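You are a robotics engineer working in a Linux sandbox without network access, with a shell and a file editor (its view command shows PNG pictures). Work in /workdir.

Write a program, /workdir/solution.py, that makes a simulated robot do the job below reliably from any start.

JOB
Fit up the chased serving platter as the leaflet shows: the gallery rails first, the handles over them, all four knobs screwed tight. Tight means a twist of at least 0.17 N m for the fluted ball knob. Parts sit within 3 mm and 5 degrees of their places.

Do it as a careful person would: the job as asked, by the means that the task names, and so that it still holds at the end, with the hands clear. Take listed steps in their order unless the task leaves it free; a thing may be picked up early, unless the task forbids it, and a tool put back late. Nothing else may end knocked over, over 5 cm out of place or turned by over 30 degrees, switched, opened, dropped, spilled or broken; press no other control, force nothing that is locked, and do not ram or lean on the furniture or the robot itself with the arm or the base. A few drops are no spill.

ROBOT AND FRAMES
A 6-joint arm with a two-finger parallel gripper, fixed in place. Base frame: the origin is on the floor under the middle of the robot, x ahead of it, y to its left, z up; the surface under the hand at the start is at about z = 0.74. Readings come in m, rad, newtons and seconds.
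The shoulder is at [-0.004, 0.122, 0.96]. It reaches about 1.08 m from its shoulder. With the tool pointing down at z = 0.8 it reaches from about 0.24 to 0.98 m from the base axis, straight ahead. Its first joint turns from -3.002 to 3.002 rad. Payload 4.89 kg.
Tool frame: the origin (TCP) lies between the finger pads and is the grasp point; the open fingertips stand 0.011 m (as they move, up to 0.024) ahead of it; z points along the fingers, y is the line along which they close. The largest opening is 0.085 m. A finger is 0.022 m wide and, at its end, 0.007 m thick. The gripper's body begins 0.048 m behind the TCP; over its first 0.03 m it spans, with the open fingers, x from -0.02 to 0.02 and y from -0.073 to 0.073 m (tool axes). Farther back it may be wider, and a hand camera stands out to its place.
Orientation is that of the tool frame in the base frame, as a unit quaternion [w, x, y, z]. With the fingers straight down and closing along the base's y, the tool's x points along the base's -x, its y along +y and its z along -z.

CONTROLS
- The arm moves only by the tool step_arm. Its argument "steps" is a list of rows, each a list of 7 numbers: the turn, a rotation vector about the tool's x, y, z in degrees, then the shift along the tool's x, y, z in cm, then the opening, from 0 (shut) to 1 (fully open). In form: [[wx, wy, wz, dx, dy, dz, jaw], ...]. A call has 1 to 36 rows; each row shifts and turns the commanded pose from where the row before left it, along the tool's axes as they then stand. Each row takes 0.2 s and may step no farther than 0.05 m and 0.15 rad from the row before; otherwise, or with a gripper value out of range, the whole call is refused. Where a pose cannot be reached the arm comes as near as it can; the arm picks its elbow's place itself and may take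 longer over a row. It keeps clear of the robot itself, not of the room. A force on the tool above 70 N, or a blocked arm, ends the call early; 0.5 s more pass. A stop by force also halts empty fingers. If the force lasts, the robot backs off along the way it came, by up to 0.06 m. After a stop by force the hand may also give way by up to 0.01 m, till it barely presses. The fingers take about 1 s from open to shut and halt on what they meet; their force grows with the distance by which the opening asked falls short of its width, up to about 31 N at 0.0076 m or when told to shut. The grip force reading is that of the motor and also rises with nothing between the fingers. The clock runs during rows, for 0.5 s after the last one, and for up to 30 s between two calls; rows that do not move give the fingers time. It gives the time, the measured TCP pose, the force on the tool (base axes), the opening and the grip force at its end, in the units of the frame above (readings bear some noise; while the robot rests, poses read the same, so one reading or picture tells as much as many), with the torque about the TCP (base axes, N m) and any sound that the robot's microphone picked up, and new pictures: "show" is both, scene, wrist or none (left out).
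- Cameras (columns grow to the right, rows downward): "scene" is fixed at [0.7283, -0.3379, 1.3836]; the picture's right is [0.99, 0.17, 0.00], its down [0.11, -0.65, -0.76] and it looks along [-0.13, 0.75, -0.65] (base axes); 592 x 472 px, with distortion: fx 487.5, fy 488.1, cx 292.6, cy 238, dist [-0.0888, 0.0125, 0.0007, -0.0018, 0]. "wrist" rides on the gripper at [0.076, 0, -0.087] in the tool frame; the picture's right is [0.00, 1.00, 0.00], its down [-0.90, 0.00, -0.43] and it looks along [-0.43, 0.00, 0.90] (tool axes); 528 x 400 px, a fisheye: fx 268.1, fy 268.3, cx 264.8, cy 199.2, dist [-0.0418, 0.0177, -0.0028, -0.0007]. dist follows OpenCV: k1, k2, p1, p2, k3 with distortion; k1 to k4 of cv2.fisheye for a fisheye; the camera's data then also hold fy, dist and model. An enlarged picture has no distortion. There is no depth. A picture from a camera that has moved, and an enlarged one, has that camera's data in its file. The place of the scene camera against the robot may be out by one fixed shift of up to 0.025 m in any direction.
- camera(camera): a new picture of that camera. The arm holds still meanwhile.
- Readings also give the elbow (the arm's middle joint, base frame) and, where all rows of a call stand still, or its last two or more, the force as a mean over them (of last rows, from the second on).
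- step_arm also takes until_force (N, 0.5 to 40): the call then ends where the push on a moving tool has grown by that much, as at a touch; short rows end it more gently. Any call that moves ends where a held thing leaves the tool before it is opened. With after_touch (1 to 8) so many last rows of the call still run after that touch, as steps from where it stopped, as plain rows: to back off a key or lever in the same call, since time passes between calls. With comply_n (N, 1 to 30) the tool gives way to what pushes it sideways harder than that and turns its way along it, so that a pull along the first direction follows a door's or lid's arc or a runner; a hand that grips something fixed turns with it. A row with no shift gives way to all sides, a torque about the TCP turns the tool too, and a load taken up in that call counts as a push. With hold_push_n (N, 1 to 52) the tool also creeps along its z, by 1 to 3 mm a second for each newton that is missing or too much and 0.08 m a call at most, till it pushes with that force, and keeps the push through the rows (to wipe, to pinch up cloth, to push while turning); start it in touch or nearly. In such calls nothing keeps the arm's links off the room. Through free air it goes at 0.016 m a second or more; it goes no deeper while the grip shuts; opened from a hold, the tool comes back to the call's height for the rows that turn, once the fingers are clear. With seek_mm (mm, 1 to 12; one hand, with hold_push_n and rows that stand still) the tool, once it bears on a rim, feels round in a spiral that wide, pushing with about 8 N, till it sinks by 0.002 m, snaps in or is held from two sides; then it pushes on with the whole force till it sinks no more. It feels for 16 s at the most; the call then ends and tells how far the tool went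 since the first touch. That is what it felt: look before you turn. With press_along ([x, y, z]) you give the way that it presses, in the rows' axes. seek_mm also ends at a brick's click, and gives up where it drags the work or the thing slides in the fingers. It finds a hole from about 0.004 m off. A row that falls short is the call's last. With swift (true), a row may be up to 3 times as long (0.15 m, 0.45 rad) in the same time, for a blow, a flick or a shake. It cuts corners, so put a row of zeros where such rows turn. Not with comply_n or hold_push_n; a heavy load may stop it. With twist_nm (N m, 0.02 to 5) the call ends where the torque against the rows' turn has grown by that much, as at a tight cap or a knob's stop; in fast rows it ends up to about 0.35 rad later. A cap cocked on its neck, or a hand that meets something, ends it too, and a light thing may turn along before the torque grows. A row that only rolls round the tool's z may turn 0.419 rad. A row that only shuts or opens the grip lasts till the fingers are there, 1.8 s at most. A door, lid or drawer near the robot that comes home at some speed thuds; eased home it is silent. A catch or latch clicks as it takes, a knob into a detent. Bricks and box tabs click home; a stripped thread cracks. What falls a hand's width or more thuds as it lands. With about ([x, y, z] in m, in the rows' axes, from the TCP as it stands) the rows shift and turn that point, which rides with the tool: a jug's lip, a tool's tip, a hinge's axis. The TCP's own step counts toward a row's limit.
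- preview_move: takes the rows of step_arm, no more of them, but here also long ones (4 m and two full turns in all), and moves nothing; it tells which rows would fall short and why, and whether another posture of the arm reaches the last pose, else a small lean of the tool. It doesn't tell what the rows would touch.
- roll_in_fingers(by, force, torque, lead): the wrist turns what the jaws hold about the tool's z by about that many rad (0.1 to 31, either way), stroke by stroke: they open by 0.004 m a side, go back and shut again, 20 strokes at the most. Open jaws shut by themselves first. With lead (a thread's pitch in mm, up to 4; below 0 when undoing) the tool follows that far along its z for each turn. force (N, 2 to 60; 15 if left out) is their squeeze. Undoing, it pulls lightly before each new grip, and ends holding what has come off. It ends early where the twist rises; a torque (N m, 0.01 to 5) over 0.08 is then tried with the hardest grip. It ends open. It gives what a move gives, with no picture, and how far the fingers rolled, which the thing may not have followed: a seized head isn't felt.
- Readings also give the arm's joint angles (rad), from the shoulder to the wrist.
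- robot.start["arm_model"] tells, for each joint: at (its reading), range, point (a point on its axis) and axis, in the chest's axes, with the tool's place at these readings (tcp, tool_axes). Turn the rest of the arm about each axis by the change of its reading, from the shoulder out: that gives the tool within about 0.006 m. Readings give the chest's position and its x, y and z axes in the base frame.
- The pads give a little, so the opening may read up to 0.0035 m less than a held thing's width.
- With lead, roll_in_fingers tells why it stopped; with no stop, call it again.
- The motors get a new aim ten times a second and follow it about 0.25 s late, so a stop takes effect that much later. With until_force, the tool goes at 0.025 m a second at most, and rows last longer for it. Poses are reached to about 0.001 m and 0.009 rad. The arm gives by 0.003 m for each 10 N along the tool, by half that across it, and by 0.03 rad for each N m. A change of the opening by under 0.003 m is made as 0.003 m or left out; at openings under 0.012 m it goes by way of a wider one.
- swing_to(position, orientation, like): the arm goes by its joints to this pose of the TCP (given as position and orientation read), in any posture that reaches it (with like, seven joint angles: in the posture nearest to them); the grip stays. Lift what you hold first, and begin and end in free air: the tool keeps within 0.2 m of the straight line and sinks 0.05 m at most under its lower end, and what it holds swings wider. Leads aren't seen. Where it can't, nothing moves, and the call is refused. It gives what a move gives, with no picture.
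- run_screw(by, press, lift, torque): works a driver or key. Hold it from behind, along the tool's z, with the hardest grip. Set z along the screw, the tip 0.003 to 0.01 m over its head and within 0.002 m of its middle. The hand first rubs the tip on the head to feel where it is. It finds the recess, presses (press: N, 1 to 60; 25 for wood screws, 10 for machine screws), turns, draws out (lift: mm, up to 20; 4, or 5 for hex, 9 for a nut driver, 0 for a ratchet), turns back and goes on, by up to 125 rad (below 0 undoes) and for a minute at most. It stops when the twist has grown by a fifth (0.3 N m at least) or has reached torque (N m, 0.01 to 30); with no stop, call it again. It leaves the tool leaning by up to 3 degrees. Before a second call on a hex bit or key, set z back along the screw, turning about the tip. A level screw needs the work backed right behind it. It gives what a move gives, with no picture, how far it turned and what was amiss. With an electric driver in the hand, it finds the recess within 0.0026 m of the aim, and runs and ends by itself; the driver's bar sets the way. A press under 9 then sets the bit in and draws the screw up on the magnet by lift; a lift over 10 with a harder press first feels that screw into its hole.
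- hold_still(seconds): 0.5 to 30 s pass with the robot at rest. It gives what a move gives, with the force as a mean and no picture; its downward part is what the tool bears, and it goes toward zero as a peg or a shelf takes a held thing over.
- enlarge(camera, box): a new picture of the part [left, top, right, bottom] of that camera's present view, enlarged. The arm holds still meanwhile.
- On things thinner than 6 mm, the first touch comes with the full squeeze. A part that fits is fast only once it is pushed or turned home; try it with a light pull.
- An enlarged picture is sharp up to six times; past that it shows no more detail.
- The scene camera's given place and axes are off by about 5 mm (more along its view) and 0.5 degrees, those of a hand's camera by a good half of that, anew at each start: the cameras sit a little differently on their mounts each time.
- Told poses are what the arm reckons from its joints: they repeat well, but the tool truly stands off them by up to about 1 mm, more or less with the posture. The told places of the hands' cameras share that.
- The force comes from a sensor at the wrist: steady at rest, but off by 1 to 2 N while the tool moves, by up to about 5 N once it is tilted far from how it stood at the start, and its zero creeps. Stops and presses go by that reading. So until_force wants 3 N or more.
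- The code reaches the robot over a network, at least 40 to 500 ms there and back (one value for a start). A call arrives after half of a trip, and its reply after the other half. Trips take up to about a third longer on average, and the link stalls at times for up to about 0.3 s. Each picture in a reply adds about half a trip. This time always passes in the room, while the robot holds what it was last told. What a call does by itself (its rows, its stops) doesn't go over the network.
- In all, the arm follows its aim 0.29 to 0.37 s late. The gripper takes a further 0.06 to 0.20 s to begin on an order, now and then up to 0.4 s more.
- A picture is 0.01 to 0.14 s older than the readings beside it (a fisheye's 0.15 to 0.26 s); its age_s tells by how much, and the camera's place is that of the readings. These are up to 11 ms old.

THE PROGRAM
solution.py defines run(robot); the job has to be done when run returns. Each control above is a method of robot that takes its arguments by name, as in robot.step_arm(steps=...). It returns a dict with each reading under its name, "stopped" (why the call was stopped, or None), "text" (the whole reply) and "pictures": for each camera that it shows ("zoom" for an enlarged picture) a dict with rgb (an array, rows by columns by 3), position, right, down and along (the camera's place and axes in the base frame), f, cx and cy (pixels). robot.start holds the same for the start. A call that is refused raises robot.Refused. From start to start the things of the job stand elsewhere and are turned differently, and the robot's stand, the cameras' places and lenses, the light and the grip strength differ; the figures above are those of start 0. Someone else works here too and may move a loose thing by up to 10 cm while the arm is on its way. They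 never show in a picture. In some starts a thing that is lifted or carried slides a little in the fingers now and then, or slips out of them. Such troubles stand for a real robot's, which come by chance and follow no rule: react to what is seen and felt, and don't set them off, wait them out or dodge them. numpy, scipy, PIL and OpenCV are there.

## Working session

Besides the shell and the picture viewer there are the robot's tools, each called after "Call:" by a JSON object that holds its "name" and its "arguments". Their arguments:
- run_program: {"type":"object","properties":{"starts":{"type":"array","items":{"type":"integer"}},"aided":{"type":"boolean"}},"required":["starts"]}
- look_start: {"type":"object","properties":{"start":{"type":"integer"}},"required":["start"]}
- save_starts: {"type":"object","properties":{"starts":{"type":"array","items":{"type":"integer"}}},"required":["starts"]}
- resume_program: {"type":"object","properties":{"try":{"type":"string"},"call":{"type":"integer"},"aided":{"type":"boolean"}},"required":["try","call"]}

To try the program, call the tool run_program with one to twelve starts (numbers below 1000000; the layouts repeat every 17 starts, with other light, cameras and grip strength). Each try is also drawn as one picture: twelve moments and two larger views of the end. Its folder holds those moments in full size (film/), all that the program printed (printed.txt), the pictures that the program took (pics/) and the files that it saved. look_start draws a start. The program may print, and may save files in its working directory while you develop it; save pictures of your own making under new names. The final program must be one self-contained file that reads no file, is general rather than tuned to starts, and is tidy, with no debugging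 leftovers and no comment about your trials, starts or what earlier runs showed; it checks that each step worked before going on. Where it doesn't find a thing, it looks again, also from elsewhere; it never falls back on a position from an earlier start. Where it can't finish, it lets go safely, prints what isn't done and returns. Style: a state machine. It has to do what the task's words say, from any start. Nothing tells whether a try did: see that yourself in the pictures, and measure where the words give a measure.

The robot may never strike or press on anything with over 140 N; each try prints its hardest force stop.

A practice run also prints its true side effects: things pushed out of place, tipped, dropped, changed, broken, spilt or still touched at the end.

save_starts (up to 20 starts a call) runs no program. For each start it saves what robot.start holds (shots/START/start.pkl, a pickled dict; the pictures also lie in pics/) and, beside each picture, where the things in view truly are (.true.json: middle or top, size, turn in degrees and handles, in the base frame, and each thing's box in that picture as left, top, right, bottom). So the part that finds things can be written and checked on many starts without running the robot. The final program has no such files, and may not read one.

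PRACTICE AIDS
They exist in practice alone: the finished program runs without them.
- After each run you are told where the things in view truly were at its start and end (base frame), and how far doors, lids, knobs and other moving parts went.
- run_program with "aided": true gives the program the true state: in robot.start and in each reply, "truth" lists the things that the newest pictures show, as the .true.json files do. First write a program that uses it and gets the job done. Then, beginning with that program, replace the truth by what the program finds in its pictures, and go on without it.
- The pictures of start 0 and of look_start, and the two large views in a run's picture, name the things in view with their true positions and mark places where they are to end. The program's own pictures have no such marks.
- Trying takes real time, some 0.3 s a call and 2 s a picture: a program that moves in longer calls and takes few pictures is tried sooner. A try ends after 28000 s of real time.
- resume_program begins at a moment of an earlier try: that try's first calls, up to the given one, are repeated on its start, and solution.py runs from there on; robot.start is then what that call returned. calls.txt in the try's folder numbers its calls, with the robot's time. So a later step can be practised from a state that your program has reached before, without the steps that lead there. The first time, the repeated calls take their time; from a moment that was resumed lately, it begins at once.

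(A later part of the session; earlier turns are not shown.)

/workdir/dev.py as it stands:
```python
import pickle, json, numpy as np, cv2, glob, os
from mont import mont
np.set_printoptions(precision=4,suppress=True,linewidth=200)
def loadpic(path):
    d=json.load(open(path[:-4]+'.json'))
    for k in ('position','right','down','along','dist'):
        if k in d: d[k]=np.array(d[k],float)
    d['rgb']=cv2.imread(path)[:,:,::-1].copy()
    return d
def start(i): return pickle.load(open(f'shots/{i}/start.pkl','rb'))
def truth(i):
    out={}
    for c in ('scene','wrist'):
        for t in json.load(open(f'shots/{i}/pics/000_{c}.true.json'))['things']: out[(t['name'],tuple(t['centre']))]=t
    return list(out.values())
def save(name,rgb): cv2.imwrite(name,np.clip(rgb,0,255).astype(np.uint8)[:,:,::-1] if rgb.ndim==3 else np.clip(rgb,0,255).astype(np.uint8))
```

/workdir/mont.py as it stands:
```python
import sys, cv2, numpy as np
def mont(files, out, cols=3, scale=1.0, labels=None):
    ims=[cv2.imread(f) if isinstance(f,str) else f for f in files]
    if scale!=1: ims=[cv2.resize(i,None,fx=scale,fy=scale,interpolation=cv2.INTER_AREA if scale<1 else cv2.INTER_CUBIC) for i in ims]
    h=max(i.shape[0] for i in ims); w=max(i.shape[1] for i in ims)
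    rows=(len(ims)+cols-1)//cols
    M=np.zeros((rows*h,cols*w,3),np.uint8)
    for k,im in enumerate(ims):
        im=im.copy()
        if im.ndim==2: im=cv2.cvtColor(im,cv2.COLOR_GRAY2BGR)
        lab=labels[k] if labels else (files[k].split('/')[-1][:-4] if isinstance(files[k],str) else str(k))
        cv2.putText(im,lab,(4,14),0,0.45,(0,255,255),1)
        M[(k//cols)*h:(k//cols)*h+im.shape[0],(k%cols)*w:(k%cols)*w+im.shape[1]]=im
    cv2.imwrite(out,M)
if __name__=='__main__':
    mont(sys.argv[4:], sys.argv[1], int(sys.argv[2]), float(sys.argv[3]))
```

Call:
{"name": "run_program", "arguments": {"starts": [18,19,20,21,22,23,24,25,28,29,30,31], "aided": true}}

```text
start 18: the program ran to its end; ended at 155 s after 124 calls; force stops 0; side effects: none; picture: runs/008_start18/film.png
truly, at the start (base frame, m): chased serving platter middle [0.628, 0.409, 0.77], turned -145.0 degrees; pierced gallery rail middle [0.45, 0.481, 0.759], turned 43.0 degrees; arched scroll handle middle [0.405, 0.528, 0.775], turned -47.0 degrees; pierced gallery rail middle [0.7, 0.178, 0.759], turned -146.0 degrees; arched scroll handle middle [0.79, -0.006, 0.765], turned -47.0 degrees; fluted ball knob middle [0.373, 0.653, 0.762], turned -175.0 degrees; fluted ball knob middle [0.378, 0.353, 0.762], turned -150.0 degrees; fluted ball knob middle [0.845, 0.277, 0.762], turned 66.0 degrees; fluted ball knob middle [0.593, 0.156, 0.762], turned 126.0 degrees
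truly, at the end (base frame, m): chased serving platter middle [0.628, 0.409, 0.77], turned -145.0 degrees; pierced gallery rail middle [0.45, 0.481, 0.759], turned 43.0 degrees; arched scroll handle middle [0.405, 0.528, 0.775], turned -47.0 degrees; pierced gallery rail middle [0.7, 0.178, 0.759], turned -146.0 degrees; arched scroll handle middle [0.79, -0.006, 0.765], turned -47.0 degrees; fluted ball knob middle [0.373, 0.653, 0.762], turned -175.0 degrees; fluted ball knob middle [0.378, 0.353, 0.762], turned -150.0 degrees; fluted ball knob middle [0.845, 0.277, 0.762], turned 66.0 degrees; fluted ball knob middle [0.593, 0.156, 0.762], turned 126.0 degrees; green felt board middle [0.583, 0.338, 0.745], turned -47.0 degrees
[0.5723 0.3207 0.75  ] 42.27369689941407 (0.2875676155090332, 0.7446486353874207)
 [0.5776 0.3737 1.0008] [ 2.2  6.7 -3. ] None [-1.01 -0.35 15.48] F [0.4, -0.2, -0.1] M [0.03, 0.05, -0.02] w 0.0852 0.1

start 19: the program ran to its end; ended at 161 s after 124 calls; force stops 0; side effects: none; picture: runs/008_start19/film.png
truly, at the start (base frame, m): chased serving platter middle [0.682, 0.321, 0.77], turned -147.0 degrees; pierced gallery rail middle [0.511, 0.399, 0.759], turned 47.0 degrees; arched scroll handle middle [0.399, 0.471, 0.775], turned -49.0 degrees; pierced gallery rail middle [0.575, 0.147, 0.759], turned -41.0 degrees; arched scroll handle middle [0.953, 0.014, 0.774], turned 47.0 degrees; fluted ball knob middle [0.304, 0.401, 0.762], turned -113.0 degrees; fluted ball knob middle [0.404, 0.645, 0.752], turned -130.0 degrees; fluted ball knob middle [1.006, 0.091, 0.762], turned 71.0 degrees; fluted ball knob middle [0.959, 0.104, 0.762], turned 54.0 degrees; green felt board middle [0.654, 0.266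, 0.745], turned -43.0 degrees
truly, at the end (base frame, m): chased serving platter middle [0.682, 0.321, 0.77], turned -147.0 degrees; pierced gallery rail middle [0.511, 0.399, 0.759], turned 47.0 degrees; arched scroll handle middle [0.399, 0.471, 0.775], turned -49.0 degrees; pierced gallery rail middle [0.575, 0.147, 0.759], turned -41.0 degrees; arched scroll handle middle [0.953, 0.014, 0.774], turned 47.0 degrees; fluted ball knob middle [0.304, 0.401, 0.762], turned -113.0 degrees; fluted ball knob middle [0.404, 0.645, 0.752], turned -130.0 degrees; fluted ball knob middle [1.006, 0.091, 0.762], turned 71.0 degrees; fluted ball knob middle [0.959, 0.104, 0.762], turned 54.0 degrees; green felt board middle [0.654, 0.266, 0.745], turned -43.0 degrees; leaflet middle [0.883, 0.517, 0.873], turned -42.0 degrees
[0.6605 0.2629 0.75  ] 46.789913177490256 (0.2870115041732788, 0.754909873008728)
 [ 1.03   -0.0979  1.003 ] [-92.8  86.6  -0.5] None [-0.26 -0.02 -0.03] F [-0.5, 0.4, -0.3] M [-0.08, -0.07, 0.02] w 0.0852 0.0
 [0.6304 0.2875 1.0008] [ 3.1 11.  -3.9] None [-1.33 -0.07 22.26] F [-0.4, -0.1, -0.1] M [0.01, -0.07, 0.02] w 0.0852 0.1
 [0.9806 0.043  0.899 ] [-14.2 -12.2  -0.1] None [ 0.05 -0.51 -0.08] F [-0.8, 0.1, -0.2] M [-0.02, -0.12, 0.0] w 0.0852 0.1
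 [0.3502 0.4619 0.865 ] [-0.3 -0.2  3.8] None [-0.1   0.21 -0.04] F [-0.2, -0.1, -0.5] M [0.0, -0.04, 0.02] w 0.0852 0.2
 [0.2958 0.3902 0.865 ] [ 0.  -0.1  3.6] None [-0.31 -0.15 -0.14] F [-0.6, 0.1, -0.7] M [-0.03, -0.08, 0.01] w 0.0852 0.1
 [0.4446 0.7097 0.855 ] [-0.2  0.1  3. ] None [-0.42  0.29 -0.06] F [-0.5, -0.5, -0.5] M [0.06, -0.09, 0.01] w 0.0852 0.1
 [0.3968 0.6335 0.855 ] [ 0.1 -0.3  3.9] None [-0.47  0.13 -0.06] F [-0.5, 0.0, -0.2] M [-0.02, -0.08, 0.0] w 0.0852 0.1
 [1.0821 0.0979 0.865 ] [-130.7  100.    -1.7] None [-0.24  0.22 -9.89] F [-0.2, -0.4, -0.1] M [0.01, -0.03, 0.0] w 0.0852 0.1
 [0.9925 0.0898 0.865 ] [-36.   90.4  -1.3] None [-0.22 -0.24 -8.38] F [-0.5, 0.7, -0.2] M [-0.11, -0.08, 0.02] w 0.0852 0.1
 [1.035  0.1122 0.865 ] [-77.5  66.1  -1.3] None [-0.21 -0.36 -7.36] F [-0.1, 0.4, -0.2] M [-0.07, -0.03, 0.0] w 0.0852 0.1
 [0.9455 0.1025 1.    ] [ -1.9  -0.6 -33.5] None [-0.1  -0.23  0.23] F [-0.4, 0.3, -0.5] M [-0.04, -0.08, 0.01] w 0.0852 0.1

start 20: the program ran to its end; ended at 130 s after 124 calls; force stops 0; side effects: none; picture: runs/008_start20/film.png
truly, at the start (base frame, m): chased serving platter middle [0.674, 0.364, 0.775], turned -47.0 degrees; pierced gallery rail middle [0.526, 0.492, 0.759], turned 43.0 degrees; arched scroll handle middle [0.481, 0.539, 0.775], turned -47.0 degrees; pierced gallery rail middle [0.768, 0.106, 0.759], turned -163.0 degrees; arched scroll handle middle [0.6, 0.212, 0.775], turned 74.0 degrees; fluted ball knob middle [0.303, 0.617, 0.752], turned 39.0 degrees; fluted ball knob middle [0.419, 0.625, 0.762], turned 53.0 degrees; fluted ball knob middle [0.817, -0.008, 0.762], turned 23.0 degrees; fluted ball knob middle [0.858, 0.052, 0.762], turned -103.0 degrees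; green felt board middle [0.659, 0.35, 0.745], turned -47.0 degrees
truly, at the end (base frame, m): chased serving platter middle [0.674, 0.364, 0.775], turned -47.0 degrees; pierced gallery rail middle [0.526, 0.492, 0.759], turned 43.0 degrees; arched scroll handle middle [0.481, 0.539, 0.775], turned -47.0 degrees; pierced gallery rail middle [0.768, 0.106, 0.759], turned -163.0 degrees; arched scroll handle middle [0.6, 0.212, 0.775], turned 74.0 degrees; fluted ball knob middle [0.419, 0.625, 0.762], turned 53.0 degrees; fluted ball knob middle [0.817, -0.008, 0.762], turned 23.0 degrees; fluted ball knob middle [0.858, 0.052, 0.762], turned -103.0 degrees; green felt board middle [0.659, 0.35, 0.745], turned -47.0 degrees
[0.6661 0.3622 0.75  ] 43.09084701538085 (0.2879860997200012, 0.7453481554985046)
 [ 1.0116 -0.0218  1.003 ] [-75.7  79.9  -0.6] None [-0.3  -0.12 -0.14] F [0.4, -0.3, 0.7] M [0.03, 0.05, 0.0] w 0.0852 0.1
 [0.6417 0.3338 0.9761] [-1.9 12.9  4.4] None [-0.26  0.02 27.94] F [0.1, 0.2, -0.2] M [-0.01, 0.01, 0.01] w 0.0852 0.0
 [0.3367 0.6856 0.855 ] [3.4 2.8 0.4] None [-0.26 -0.02  0.34] F [-0.1, 0.4, -0.2] M [-0.05, -0.02, 0.0] w 0.0852 0.0
 [0.4615 0.6885 0.865 ] [ 2.9  1.6 -0.6] None [-0.21  0.15  0.37] F [0.8, -0.2, -0.2] M [0.01, 0.1, 0.0] w 0.0852 0.0
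 [ 0.8934 -0.0087  0.865 ] [-3.3 -1.8 -1.9] None [0.12 0.23 0.47] F [0.3, 0.5, -0.2] M [-0.1, 0.05, 0.0] w 0.0852 0.1
 [ 0.8034 -0.0079  0.865 ] [-3.4 -0.6 -1.8] None [ 0.11 -0.    0.58] F [0.5, -0.1, 0.2] M [0.01, 0.08, 0.01] w 0.0852 0.1
 [0.9343 0.0566 0.865 ] [-2.4 -1.2 -1.9] None [0.1  0.46 0.26] F [0.6, -0.2, 0.0] M [0.02, 0.07, 0.0] w 0.0852 0.1
 [0.8444 0.0512 0.865 ] [-2.7 -1.1 -2. ] None [-0.01  0.23  0.26] F [0.5, -0.2, 0.5] M [0.03, 0.08, 0.01] w 0.0852 0.1
 [0.8444 0.0512 1.    ] [-2.5 -0.9 -1.4] None [-0.01  0.34  0.26] F [0.6, 0.0, -0.1] M [-0.01, 0.09, -0.01] w 0.0852 0.1

start 21: the program ran to its end; ended at 158 s after 124 calls; force stops 1, the hardest at 70 N; side effects: none; picture: runs/008_start21/film.png
truly, at the start (base frame, m): chased serving platter middle [0.665, 0.428, 0.775], turned -47.0 degrees; pierced gallery rail middle [0.542, 0.566, 0.759], turned -147.0 degrees; arched scroll handle middle [0.473, 0.605, 0.775], turned -47.0 degrees; pierced gallery rail middle [0.896, 0.354, 0.759], turned -45.0 degrees; arched scroll handle middle [0.917, 0.163, 0.775], turned 41.0 degrees; fluted ball knob middle [0.477, 0.681, 0.762], turned 140.0 degrees; fluted ball knob middle [0.39, 0.691, 0.762], turned -64.0 degrees; fluted ball knob middle [0.774, 0.239, 0.762], turned 101.0 degrees; fluted ball knob middle [0.65, 0.245, 0.762], turned 13.0 degrees
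truly, at the end (base frame, m): chased serving platter middle [0.665, 0.428, 0.775], turned -47.0 degrees; pierced gallery rail middle [0.542, 0.566, 0.759], turned -147.0 degrees; arched scroll handle middle [0.473, 0.605, 0.775], turned -47.0 degrees; pierced gallery rail middle [0.896, 0.354, 0.759], turned -45.0 degrees; arched scroll handle middle [0.917, 0.163, 0.775], turned 41.0 degrees; fluted ball knob middle [0.477, 0.681, 0.762], turned 140.0 degrees; fluted ball knob middle [0.39, 0.691, 0.762], turned -64.0 degrees; fluted ball knob middle [0.774, 0.239, 0.762], turned 101.0 degrees; fluted ball knob middle [0.65, 0.245, 0.762], turned 13.0 degrees; green felt board middle [0.65, 0.415, 0.745], turned -47.0 degrees
[0.6504 0.4143 0.75  ] 43.00211715698243 (0.2862452566623688, 0.7432845234870911)
 [0.0968 0.5521 1.    ] [-0.3  0.5 25.6] stopped in row 2: the force on the tool passed its limit at 70 N (the readings are from after the stop); the commanded pose is now the measured one [-0.11  0.69 -0.23] F [-0.4, 0.6, 1.6] M [-0.07, 0.09, 0.01] w 0.0851 0.1
 [0.6952 0.3516 1.003 ] [-0.8 -1.1  3.8] None [-0.2  -0.16  0.03] F [-0.2, 0.1, 0.4] M [-0.01, -0.02, 0.01] w 0.0851 0.1
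 [0.8452 0.1907 1.003 ] [-0.6 -2.2  5.3] None [-0.24 -0.27  0.03] F [0.8, 0.5, -0.3] M [-0.06, 0.11, -0.01] w 0.0851 0.1
 [0.9953 0.0298 1.003 ] [-64.   66.6   1.9] None [-0.24 -0.27  0.14] F [-0.3, 0.3, 0.7] M [-0.03, -0.03, 0.0] w 0.0851 0.0
 [0.6327 0.3978 0.9761] [-1.6 10.9  2.1] None [-0.43 -0.17 23.08] F [-0.2, 0.6, -0.3] M [-0.08, -0.01, 0.01] w 0.0851 0.1
 [0.7324 0.4909 0.9352] [-4.8 -3.2  1.6] None [ 0.14 -2.18  0.04] F [0.9, 0.3, -0.8] M [-0.06, 0.16, -0.04] w 0.0851 0.2
 [0.9048 0.4018 0.911 ] [-24.1 -23.2  -0.5] None [-0.17  0.19 -0.44] F [-0.7, 0.6, 0.3] M [-0.09, -0.1, 0.0] w 0.0851 0.1

start 22: the program ran to its end; ended at 119 s after 125 calls; force stops 0; side effects: none; picture: runs/008_start22/film.png
truly, at the start (base frame, m): chased serving platter middle [0.58, 0.332, 0.775], turned -8.0 degrees; pierced gallery rail middle [0.414, 0.449, 0.759], turned 46.0 degrees; arched scroll handle middle [0.367, 0.494, 0.775], turned -44.0 degrees; pierced gallery rail middle [0.692, 0.176, 0.759], turned 46.0 degrees; arched scroll handle middle [0.689, 0.052, 0.775], turned 175.0 degrees; fluted ball knob middle [0.234, 0.455, 0.762], turned -9.0 degrees; fluted ball knob middle [0.293, 0.57, 0.762], turned 158.0 degrees; fluted ball knob middle [0.835, 0.074, 0.762], turned 31.0 degrees; fluted ball knob middle [0.895, 0.139, 0.762], turned 152.0 degrees; green felt board middle [0.553, 0.312, 0.745], turned -44.0 degrees; leaflet middle [0.844, 0.507, 0.873], turned -55.0 degrees
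truly, at the end (base frame, m): chased serving platter middle [0.58, 0.332, 0.775], turned -8.0 degrees; pierced gallery rail middle [0.414, 0.449, 0.759], turned 46.0 degrees; arched scroll handle middle [0.367, 0.494, 0.775], turned -44.0 degrees; pierced gallery rail middle [0.692, 0.176, 0.759], turned 46.0 degrees; arched scroll handle middle [0.689, 0.052, 0.775], turned 175.0 degrees; fluted ball knob middle [0.234, 0.455, 0.762], turned -9.0 degrees; fluted ball knob middle [0.293, 0.57, 0.762], turned 158.0 degrees; fluted ball knob middle [0.835, 0.074, 0.762], turned 31.0 degrees; fluted ball knob middle [0.895, 0.139, 0.762], turned 152.0 degrees; leaflet middle [0.844, 0.507, 0.873], turned -55.0 degrees
[0.5388 0.3238 0.75  ] 45.00001144409178 (0.28637826442718506, 0.7495331764221191)
 [0.9705 0.1507 0.865 ] [-8.4 -3.7  0.4] None [-0.11 -0.12  0.22] F [0.0, 0.4, -0.2] M [-0.05, 0.0, 0.02] w 0.0851 0.1

start 23: the program ran to its end; ended at 130 s after 124 calls; force stops 0; side effects: none; picture: runs/008_start23/film.png
truly, at the start (base frame, m): chased serving platter middle [0.631, 0.375, 0.77], turned -131.0 degrees; pierced gallery rail middle [0.415, 0.302, 0.759], turned -37.0 degrees; arched scroll handle middle [0.396, 0.499, 0.775], turned 53.0 degrees; pierced gallery rail middle [0.751, 0.146, 0.759], turned 47.0 degrees; arched scroll handle middle [0.833, 0.08, 0.775], turned 140.0 degrees; fluted ball knob middle [0.301, 0.422, 0.762], turned -65.0 degrees; fluted ball knob middle [0.424, 0.6, 0.762], turned 104.0 degrees; fluted ball knob middle [0.938, 0.154, 0.762], turned -92.0 degrees; fluted ball knob middle [0.748, 0.248, 0.762], turned 40.0 degrees
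truly, at the end (base frame, m): chased serving platter middle [0.631, 0.375, 0.77], turned -131.0 degrees; pierced gallery rail middle [0.415, 0.302, 0.759], turned -37.0 degrees; arched scroll handle middle [0.396, 0.499, 0.775], turned 53.0 degrees; pierced gallery rail middle [0.751, 0.146, 0.759], turned 47.0 degrees; arched scroll handle middle [0.833, 0.08, 0.775], turned 140.0 degrees; fluted ball knob middle [0.301, 0.422, 0.762], turned -65.0 degrees; fluted ball knob middle [0.424, 0.6, 0.762], turned 104.0 degrees; fluted ball knob middle [0.938, 0.154, 0.762], turned -92.0 degrees; fluted ball knob middle [0.748, 0.248, 0.762], turned 40.0 degrees; green felt board middle [0.608, 0.279, 0.745], turned -43.0 degrees; leaflet middle [0.948, 0.465, 0.873], turned -53.0 degrees
[0.6018 0.2733 0.75  ] 46.847614288330064 (0.28497543931007385, 0.7409361004829407)
 [ 0.9717 -0.0872  1.003 ] [-35.9  32.7  -0.5] None [-0.23 -0.28 -0.08] F [-0.3, 0.4, 0.2] M [-0.07, -0.03, 0.0] w 0.085 0.1
 [1.0134 0.1664 0.865 ] [-64.6  44.7  -0.1] None [ 0.11  0.01 -4.81] F [0.2, 0.3, -0.2] M [-0.05, 0.03, -0.01] w 0.085 0.1

start 24: the program ran to its end; ended at 149 s after 124 calls; force stops 0; side effects: none; picture: runs/008_start24/film.png
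truly, at the start (base frame, m): chased serving platter middle [0.608, 0.451, 0.775], turned -104.0 degrees; pierced gallery rail middle [0.43, 0.533, 0.759], turned 49.0 degrees; arched scroll handle middle [0.381, 0.575, 0.775], turned -41.0 degrees; pierced gallery rail middle [0.725, 0.278, 0.759], turned 49.0 degrees; arched scroll handle middle [0.916, 0.23, 0.775], turned -38.0 degrees; fluted ball knob middle [0.251, 0.526, 0.762], turned -20.0 degrees; fluted ball knob middle [0.415, 0.678, 0.762], turned -118.0 degrees; fluted ball knob middle [0.792, 0.109, 0.762], turned -112.0 degrees; fluted ball knob middle [0.773, 0.246, 0.762], turned 61.0 degrees; green felt board middle [0.578, 0.405, 0.745], turned -41.0 degrees
truly, at the end (base frame, m): chased serving platter middle [0.608, 0.451, 0.775], turned -104.0 degrees; pierced gallery rail middle [0.43, 0.533, 0.759], turned 49.0 degrees; arched scroll handle middle [0.381, 0.575, 0.775], turned -41.0 degrees; pierced gallery rail middle [0.725, 0.278, 0.759], turned 49.0 degrees; arched scroll handle middle [0.916, 0.23, 0.775], turned -38.0 degrees; fluted ball knob middle [0.251, 0.526, 0.762], turned -20.0 degrees; fluted ball knob middle [0.415, 0.678, 0.762], turned -118.0 degrees; fluted ball knob middle [0.792, 0.109, 0.762], turned -112.0 degrees; fluted ball knob middle [0.773, 0.246, 0.762], turned 61.0 degrees; green felt board middle [0.578, 0.405, 0.745], turned -41.0 degrees
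[0.5777 0.4216 0.75  ] 49.01417541503905 (0.2865419089794159, 0.7480037212371826)
 [0.9609 0.0754 1.003 ] [-29.2  23.4  -0.6] None [-0.4  -0.09 -0.02] F [-0.3, 0.6, 0.0] M [-0.12, -0.03, -0.01] w 0.0852 0.1
 [0.9478 0.2057 0.9   ] [-5.5  2.4 -0.3] None [0.   0.   0.05] F [-0.4, 0.4, -0.3] M [-0.1, -0.04, 0.0] w 0.0852 0.0

start 25: the program ran to its end; ended at 123 s after 124 calls; force stops 1, the hardest at 108 N; side effects: none; picture: runs/008_start25/film.png
truly, at the start (base frame, m): chased serving platter middle [0.582, -0.388, 0.775], turned 21.0 degrees; pierced gallery rail middle [0.677, -0.192, 0.759], turned -49.0 degrees; arched scroll handle middle [0.726, -0.15, 0.775], turned -139.0 degrees; pierced gallery rail middle [0.334, -0.431, 0.759], turned 130.0 degrees; arched scroll handle middle [0.235, -0.526, 0.775], turned 140.0 degrees; fluted ball knob middle [0.554, -0.118, 0.762], turned 92.0 degrees; fluted ball knob middle [0.571, -0.185, 0.762], turned -41.0 degrees; fluted ball knob middle [0.38, -0.283, 0.762], turned -46.0 degrees; fluted ball knob middle [0.347, -0.653, 0.762], turned 108.0 degrees; green felt board middle [0.529, -0.32, 0.745], turned -139.0 degrees
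truly, at the end (base frame, m): chased serving platter middle [0.582, -0.388, 0.775], turned 21.0 degrees; pierced gallery rail middle [0.677, -0.192, 0.759], turned -49.0 degrees; arched scroll handle middle [0.726, -0.15, 0.775], turned -139.0 degrees; pierced gallery rail middle [0.334, -0.431, 0.759], turned 130.0 degrees; arched scroll handle middle [0.235, -0.526, 0.775], turned 140.0 degrees; fluted ball knob middle [0.554, -0.118, 0.762], turned 92.0 degrees; fluted ball knob middle [0.571, -0.185, 0.762], turned -41.0 degrees; fluted ball knob middle [0.38, -0.283, 0.762], turned -46.0 degrees; fluted ball knob middle [0.347, -0.653, 0.762], turned 108.0 degrees; leaflet middle [0.748, -0.626, 0.873], turned -144.0 degrees
[ 0.5283 -0.2975  0.75  ] -49.0633659362793 (0.7432937622070312, 0.2854464054107666)
 [0.9119 0.0484 1.003 ] [-31.5 -29.1   1.7] stopped in row 6: the force on the tool passed its limit at 108 N (the readings are from after the stop); the commanded pose is now the measured one [ 0.11  0.04 -0.39] F [-5.0, -2.1, 1.7] M [0.28, -0.5, 0.16] w 0.0853 0.0
 [ 0.5979 -0.4293  0.9761] [-4.5  1.7  4.6] None [0.29 0.22 0.48] F [-0.3, 0.4, -0.1] M [-0.05, -0.03, 0.01] w 0.0853 0.0

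start 28: the program ran to its end; ended at 121 s after 124 calls; force stops 0; side effects: none; picture: runs/008_start28/film.png
truly, at the start (base frame, m): chased serving platter middle [0.661, 0.513, 0.775], turned -48.0 degrees; pierced gallery rail middle [0.516, 0.645, 0.759], turned 42.0 degrees; arched scroll handle middle [0.445, 0.689, 0.775], turned -48.0 degrees; pierced gallery rail middle [0.777, 0.355, 0.759], turned 42.0 degrees; arched scroll handle middle [0.777, 0.293, 0.775], turned 138.0 degrees; fluted ball knob middle [0.463, 0.526, 0.762], turned 142.0 degrees; fluted ball knob middle [0.457, 0.829, 0.762], turned -35.0 degrees; fluted ball knob middle [0.883, 0.353, 0.762], turned 91.0 degrees; fluted ball knob middle [0.825, 0.512, 0.762], turned 114.0 degrees
truly, at the end (base frame, m): chased serving platter middle [0.661, 0.513, 0.775], turned -48.0 degrees; pierced gallery rail middle [0.516, 0.645, 0.759], turned 42.0 degrees; arched scroll handle middle [0.445, 0.689, 0.775], turned -48.0 degrees; pierced gallery rail middle [0.777, 0.355, 0.759], turned 42.0 degrees; arched scroll handle middle [0.777, 0.293, 0.775], turned 138.0 degrees; fluted ball knob middle [0.457, 0.829, 0.762], turned -35.0 degrees; fluted ball knob middle [0.883, 0.353, 0.762], turned 91.0 degrees; fluted ball knob middle [0.825, 0.512, 0.762], turned 114.0 degrees; leaflet middle [0.962, 0.643, 0.873], turned -50.0 degrees; green felt board middle [0.646, 0.5, 0.745], turned -48.0 degrees
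[0.6548 0.5098 0.75  ] 41.72951126098633 (0.289139062166214, 0.7520440220832825)
 [0.9911 0.1178 1.003 ] [-77.9  85.4  -0.5] None [-0.21  0.09 -0.11] F [0.2, 0.1, 0.4] M [-0.01, 0.03, -0.01] w 0.0851 0.0
 [0.7295 0.5747 0.9352] [-18.2 -16.8   7.1] None [ 0.27 -9.23 -0.03] F [0.0, -0.3, 0.3] M [0.03, -0.03, -0.01] w 0.0851 0.0
 [0.4939 0.8959 0.865 ] [ -9.4 -86.4   0.2] None [-0.2  -0.12  2.98] F [-0.3, 0.0, 0.3] M [-0.02, -0.05, 0.0] w 0.0851 0.0
 [0.9539 0.3814 0.865 ] [-112.5   95.5    1. ] None [-0.14 -0.49 -8.7 ] F [-0.4, 0.3, 0.3] M [-0.04, -0.06, 0.0] w 0.0851 0.0
 [0.8899 0.5523 0.865 ] [ -14.7 -137.2   -1.5] None [ 0.2  -0.3   6.75] F [0.3, 0.3, 0.2] M [-0.03, 0.04, 0.01] w 0.0851 0.0
 [0.8134 0.5048 1.    ] [ -1.8  -1.5 -89.3] None [ 0.17 -0.19 -0.08] F [-0.2, -0.2, 0.1] M [0.02, -0.04, 0.01] w 0.0851 0.0

start 29: the program ran to its end; ended at 130 s after 124 calls; force stops 0; side effects: none; picture: runs/008_start29/film.png
truly, at the start (base frame, m): chased serving platter middle [0.612, 0.515, 0.775], turned -23.0 degrees; pierced gallery rail middle [0.42, 0.598, 0.759], turned 45.0 degrees; arched scroll handle middle [0.344, 0.61, 0.775], turned 149.0 degrees; pierced gallery rail middle [0.546, 0.272, 0.759], turned -65.0 degrees; arched scroll handle middle [0.862, 0.348, 0.775], turned 104.0 degrees; fluted ball knob middle [0.433, 0.774, 0.762], turned -125.0 degrees; fluted ball knob middle [0.38, 0.483, 0.762], turned -126.0 degrees; fluted ball knob middle [0.797, 0.208, 0.762], turned -128.0 degrees; fluted ball knob middle [0.865, 0.211, 0.754], turned -70.0 degrees
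truly, at the end (base frame, m): chased serving platter middle [0.612, 0.515, 0.775], turned -23.0 degrees; pierced gallery rail middle [0.546, 0.272, 0.759], turned -65.0 degrees; arched scroll handle middle [0.862, 0.348, 0.775], turned 104.0 degrees; fluted ball knob middle [0.797, 0.208, 0.762], turned -128.0 degrees; fluted ball knob middle [0.865, 0.211, 0.754], turned -70.0 degrees
[0.5562 0.4512 0.75  ] 44.99999999999998 (0.28637826442718506, 0.7495332956314087)
 [0.648  0.5998 0.9352] [-3.  -7.1  3.6] None [-0.2  -2.72 -0.09] F [-0.3, 0.0, 0.3] M [0.02, -0.02, 0.05] w 0.0853 0.1
 [0.4703 0.8407 0.865 ] [ 32.4 -40.8   0.4] None [ 0.21 -0.14  4.21] F [0.3, -0.2, -0.6] M [0.03, 0.06, 0.03] w 0.0853 0.0
 [0.9392 0.2291 0.857 ] [1.9 2.5 0.7] None [ 0.21  0.14 -0.43] F [-0.2, 0.1, -0.3] M [0.0, -0.04, 0.01] w 0.0853 0.1

start 30: the program ran to its end; ended at 141 s after 124 calls; force stops 0; side effects: none; picture: runs/008_start30/film.png
truly, at the start (base frame, m): chased serving platter middle [0.583, 0.377, 0.775], turned 113.0 degrees; pierced gallery rail middle [0.341, 0.482, 0.759], turned 47.0 degrees; arched scroll handle middle [0.294, 0.526, 0.775], turned -43.0 degrees; pierced gallery rail middle [0.371, 0.268, 0.759], turned 121.0 degrees; arched scroll handle middle [0.577, 0.086, 0.775], turned -159.0 degrees; fluted ball knob middle [0.145, 0.488, 0.762], turned 70.0 degrees; fluted ball knob middle [0.278, 0.641, 0.762], turned -52.0 degrees; fluted ball knob middle [0.861, 0.103, 0.752], turned 40.0 degrees; fluted ball knob middle [0.72, 0.026, 0.752], turned 76.0 degrees; green felt board middle [0.483, 0.348, 0.745], turned -43.0 degrees
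truly, at the end (base frame, m): chased serving platter middle [0.583, 0.377, 0.775], turned 113.0 degrees; pierced gallery rail middle [0.341, 0.482, 0.759], turned 47.0 degrees; arched scroll handle middle [0.294, 0.526, 0.775], turned -43.0 degrees; pierced gallery rail middle [0.371, 0.268, 0.759], turned 121.0 degrees; arched scroll handle middle [0.577, 0.086, 0.775], turned -159.0 degrees; fluted ball knob middle [0.145, 0.488, 0.762], turned 70.0 degrees; fluted ball knob middle [0.278, 0.641, 0.762], turned -52.0 degrees; fluted ball knob middle [0.861, 0.103, 0.752], turned 40.0 degrees; fluted ball knob middle [0.72, 0.026, 0.752], turned 76.0 degrees
[0.4872 0.3525 0.75  ] 46.735713958740234 (0.28592556715011597, 0.7446916699409485)
 [0.6678 0.413  0.9352] [ 3.7 -5.8  0.4] None [-0.85  0.12  3.3 ] F [0.1, 0.0, -0.9] M [-0.02, 0.08, -0.01] w 0.0853 0.2

start 31: the program ran to its end; ended at 119 s after 124 calls; force stops 0; side effects: none; picture: runs/008_start31/film.png
truly, at the start (base frame, m): chased serving platter middle [0.599, 0.513, 0.775], turned -134.0 degrees; pierced gallery rail middle [0.502, 0.657, 0.759], turned 45.0 degrees; arched scroll handle middle [0.325, 0.702, 0.775], turned 177.0 degrees; pierced gallery rail middle [0.518, 0.33, 0.759], turned 125.0 degrees; arched scroll handle middle [0.873, 0.31, 0.775], turned -55.0 degrees; fluted ball knob middle [0.426, 0.805, 0.762], turned -157.0 degrees; fluted ball knob middle [0.378, 0.517, 0.762], turned -19.0 degrees; fluted ball knob middle [0.621, 0.357, 0.762], turned -178.0 degrees; fluted ball knob middle [0.827, 0.183, 0.752], turned 113.0 degrees; green felt board middle [0.574, 0.487, 0.745], turned -48.0 degrees
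truly, at the end (base frame, m): chased serving platter middle [0.599, 0.513, 0.775], turned -134.0 degrees; pierced gallery rail middle [0.502, 0.657, 0.759], turned 45.0 degrees; arched scroll handle middle [0.325, 0.702, 0.775], turned 177.0 degrees; pierced gallery rail middle [0.518, 0.33, 0.759], turned 125.0 degrees; arched scroll handle middle [0.873, 0.31, 0.775], turned -55.0 degrees; fluted ball knob middle [0.426, 0.805, 0.762], turned -157.0 degrees; fluted ball knob middle [0.621, 0.357, 0.762], turned -178.0 degrees; fluted ball knob middle [0.827, 0.183, 0.752], turned 113.0 degrees
[0.5903 0.4865 0.75  ] 42.51045227050781 (0.28810447454452515, 0.7420685887336731)
 [0.4617 0.8725 0.865 ] [ 61.6 -84.7   3.9] None [-0.24 -0.28  4.63] F [0.1, -0.7, -0.5] M [0.09, 0.01, 0.0] w 0.0851 0.0
 [0.9016 0.1995 0.855 ] [2.3 1.3 2.3] None [-0.09 -0.24 -0.27] F [-0.4, 0.2, -0.5] M [-0.03, -0.05, 0.01] w 0.0851 0.1
 [0.8137 0.1801 0.855 ] [2.1 0.9 2.3] None [-0.06 -0.47 -0.27] F [0.4, -0.2, -0.1] M [0.01, 0.08, 0.0] w 0.0851 0.1
 [0.8137 0.1801 1.    ] [2.4 1.3 2.4] None [ 0.11  0.01 -0.27] F [-0.2, -0.3, -0.5] M [0.04, -0.02, -0.03] w 0.0851 0.1
```

```bash
cd /workdir; cat > vis0.py <<'EOF'
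import numpy as np, cv2
def axes(p): return np.array([p['right'],p['down'],p['along']]).T
def project(p,X):
    c=(np.asarray(X)-p['position'])@axes(p)
    return np.stack([c[...,0]/c[...,2]*p['f']+p['cx'],c[...,1]/c[...,2]*p['f']+p['cy']],-1)
def ortho(p,o,u,v,nu,nv,res):
    a,b=np.meshgrid((np.arange(nu)-(nu-1)/2)*res,(np.arange(nv)-(nv-1)/2)*res)
    X=o+a[...,None]*u+b[...,None]*v
    uv=project(p,X).astype('f4')
    return cv2.remap(p['rgb'],uv[...,0],uv[...,1],cv2.INTER_LINEAR)
EOF
python3 - <<'EOF'
from dev import *; from vis0 import *
D=pickle.load(open('runs/007_start27/data.pkl','rb'))
ims=[z['rgb'][:,:,::-1] for t,z in D['log'] if t[0]=='survey']
print([ (z['f'],z['cx'],z['cy'],z['rgb'].shape) for t,z in D['log'][:2]])
mont([ims[i] for i in (0,2,4,6,8,1,3,5,7,9)],'tmp/a.png',5,0.7)
EOF
```

```text
[(224.3, 480.8, 480.8, (528, 528, 3)), (224.4, 46.6, 481.1, (528, 528, 3))]
```

View /workdir/tmp/a.png

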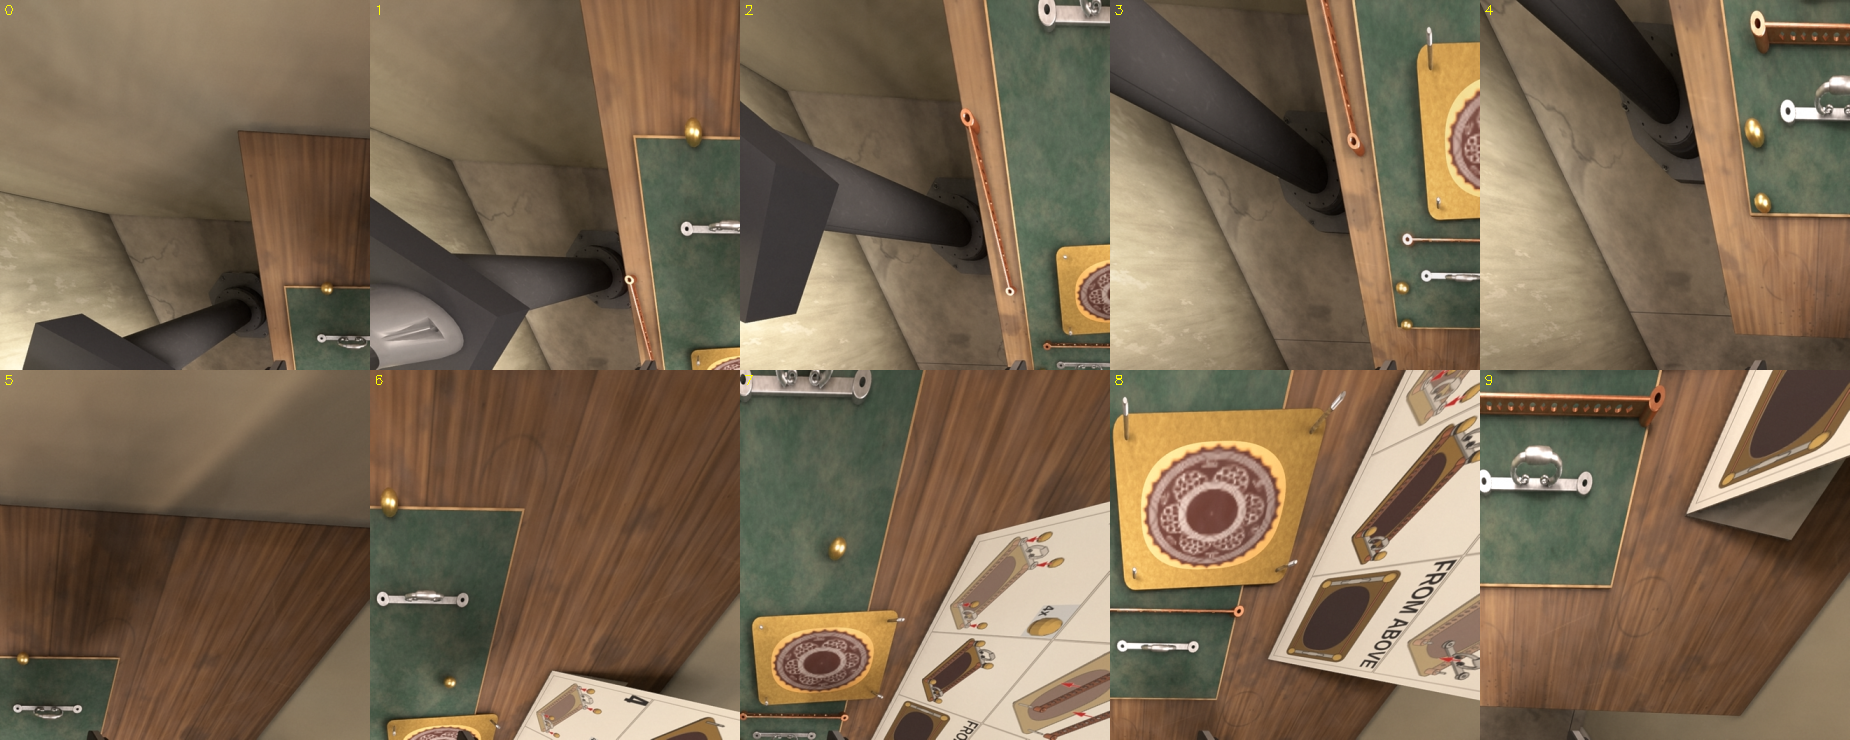

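```bash
cd /workdir; cat >> dev.py <<'EOF'
def datasets(pat='runs/00[78]_*/data.pkl'):
    for f in sorted(glob.glob(pat),key=lambda f:int(f.split('start')[1].split('/')[0])):
        yield int(f.split('start')[1].split('/')[0]),pickle.load(open(f,'rb'))
EOF
python3 - <<'EOF'
from dev import *; from vis0 import *
ex,ey=np.array([1.,0,0]),np.array([0,-1.,0])
ims=[];lab=[]
for s,D in datasets():
    P=[x for x in D['truth'] if 'platter' in x['name']][0]; py=np.radians(P['yaw']); u=np.array([np.cos(py),np.sin(py),0]); v=np.array([-u[1],u[0],0]); pc=np.array([*P['centre'][:2],0.799 if P['tilt']==0 else 0.795])
    studs=[pc+0.122*i*u+0.072*j*v for i,j in ((1,1),(-1,1),(-1,-1),(1,-1))]
    for t,z in D['log']:
        if t[0]=='stud' and (t[1]==0 or (t[1]==1 and t[2]<3)):
            ims.append(ortho(z,studs[t[2]],ex,ey,128,128,0.0002)[:,:,::-1]); lab.append(f'{s}')
mont(ims,'tmp/a.png',14,1,lab)
ims=[];lab=[]
for s,D in datasets():
    for t,z in D['log']:
        if t[0] in('rail','handle') and t[2]==-1 and not (t[0]=='handle' and t[1]==1 and t[3]==1):
            x=[x for x in D['truth'] if t[0] in x['name']][t[1]]
            L,top=(0.122,0.009) if t[0]=='rail' else (0.072,-0.018)
            cc=np.array(x['centre'])+[0,0,top]; y=np.radians(x['yaw'])+(np.pi/2 if t[0]=='handle' else 0); b=np.arctan2(cc[1],cc[0]); y=b+(y-b+np.pi/2)%np.pi-np.pi/2; d=np.array([np.cos(y),np.sin(y),0])
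            ims.append(ortho(z,cc+d*L*t[3],np.array([d[1],-d[0],0]),-d,128,128,0.00028)[:,:,::-1]); lab.append(f'{s}')
mont(ims,'tmp/b.png',14,1,lab)
EOF
```

```text
(no output)
```

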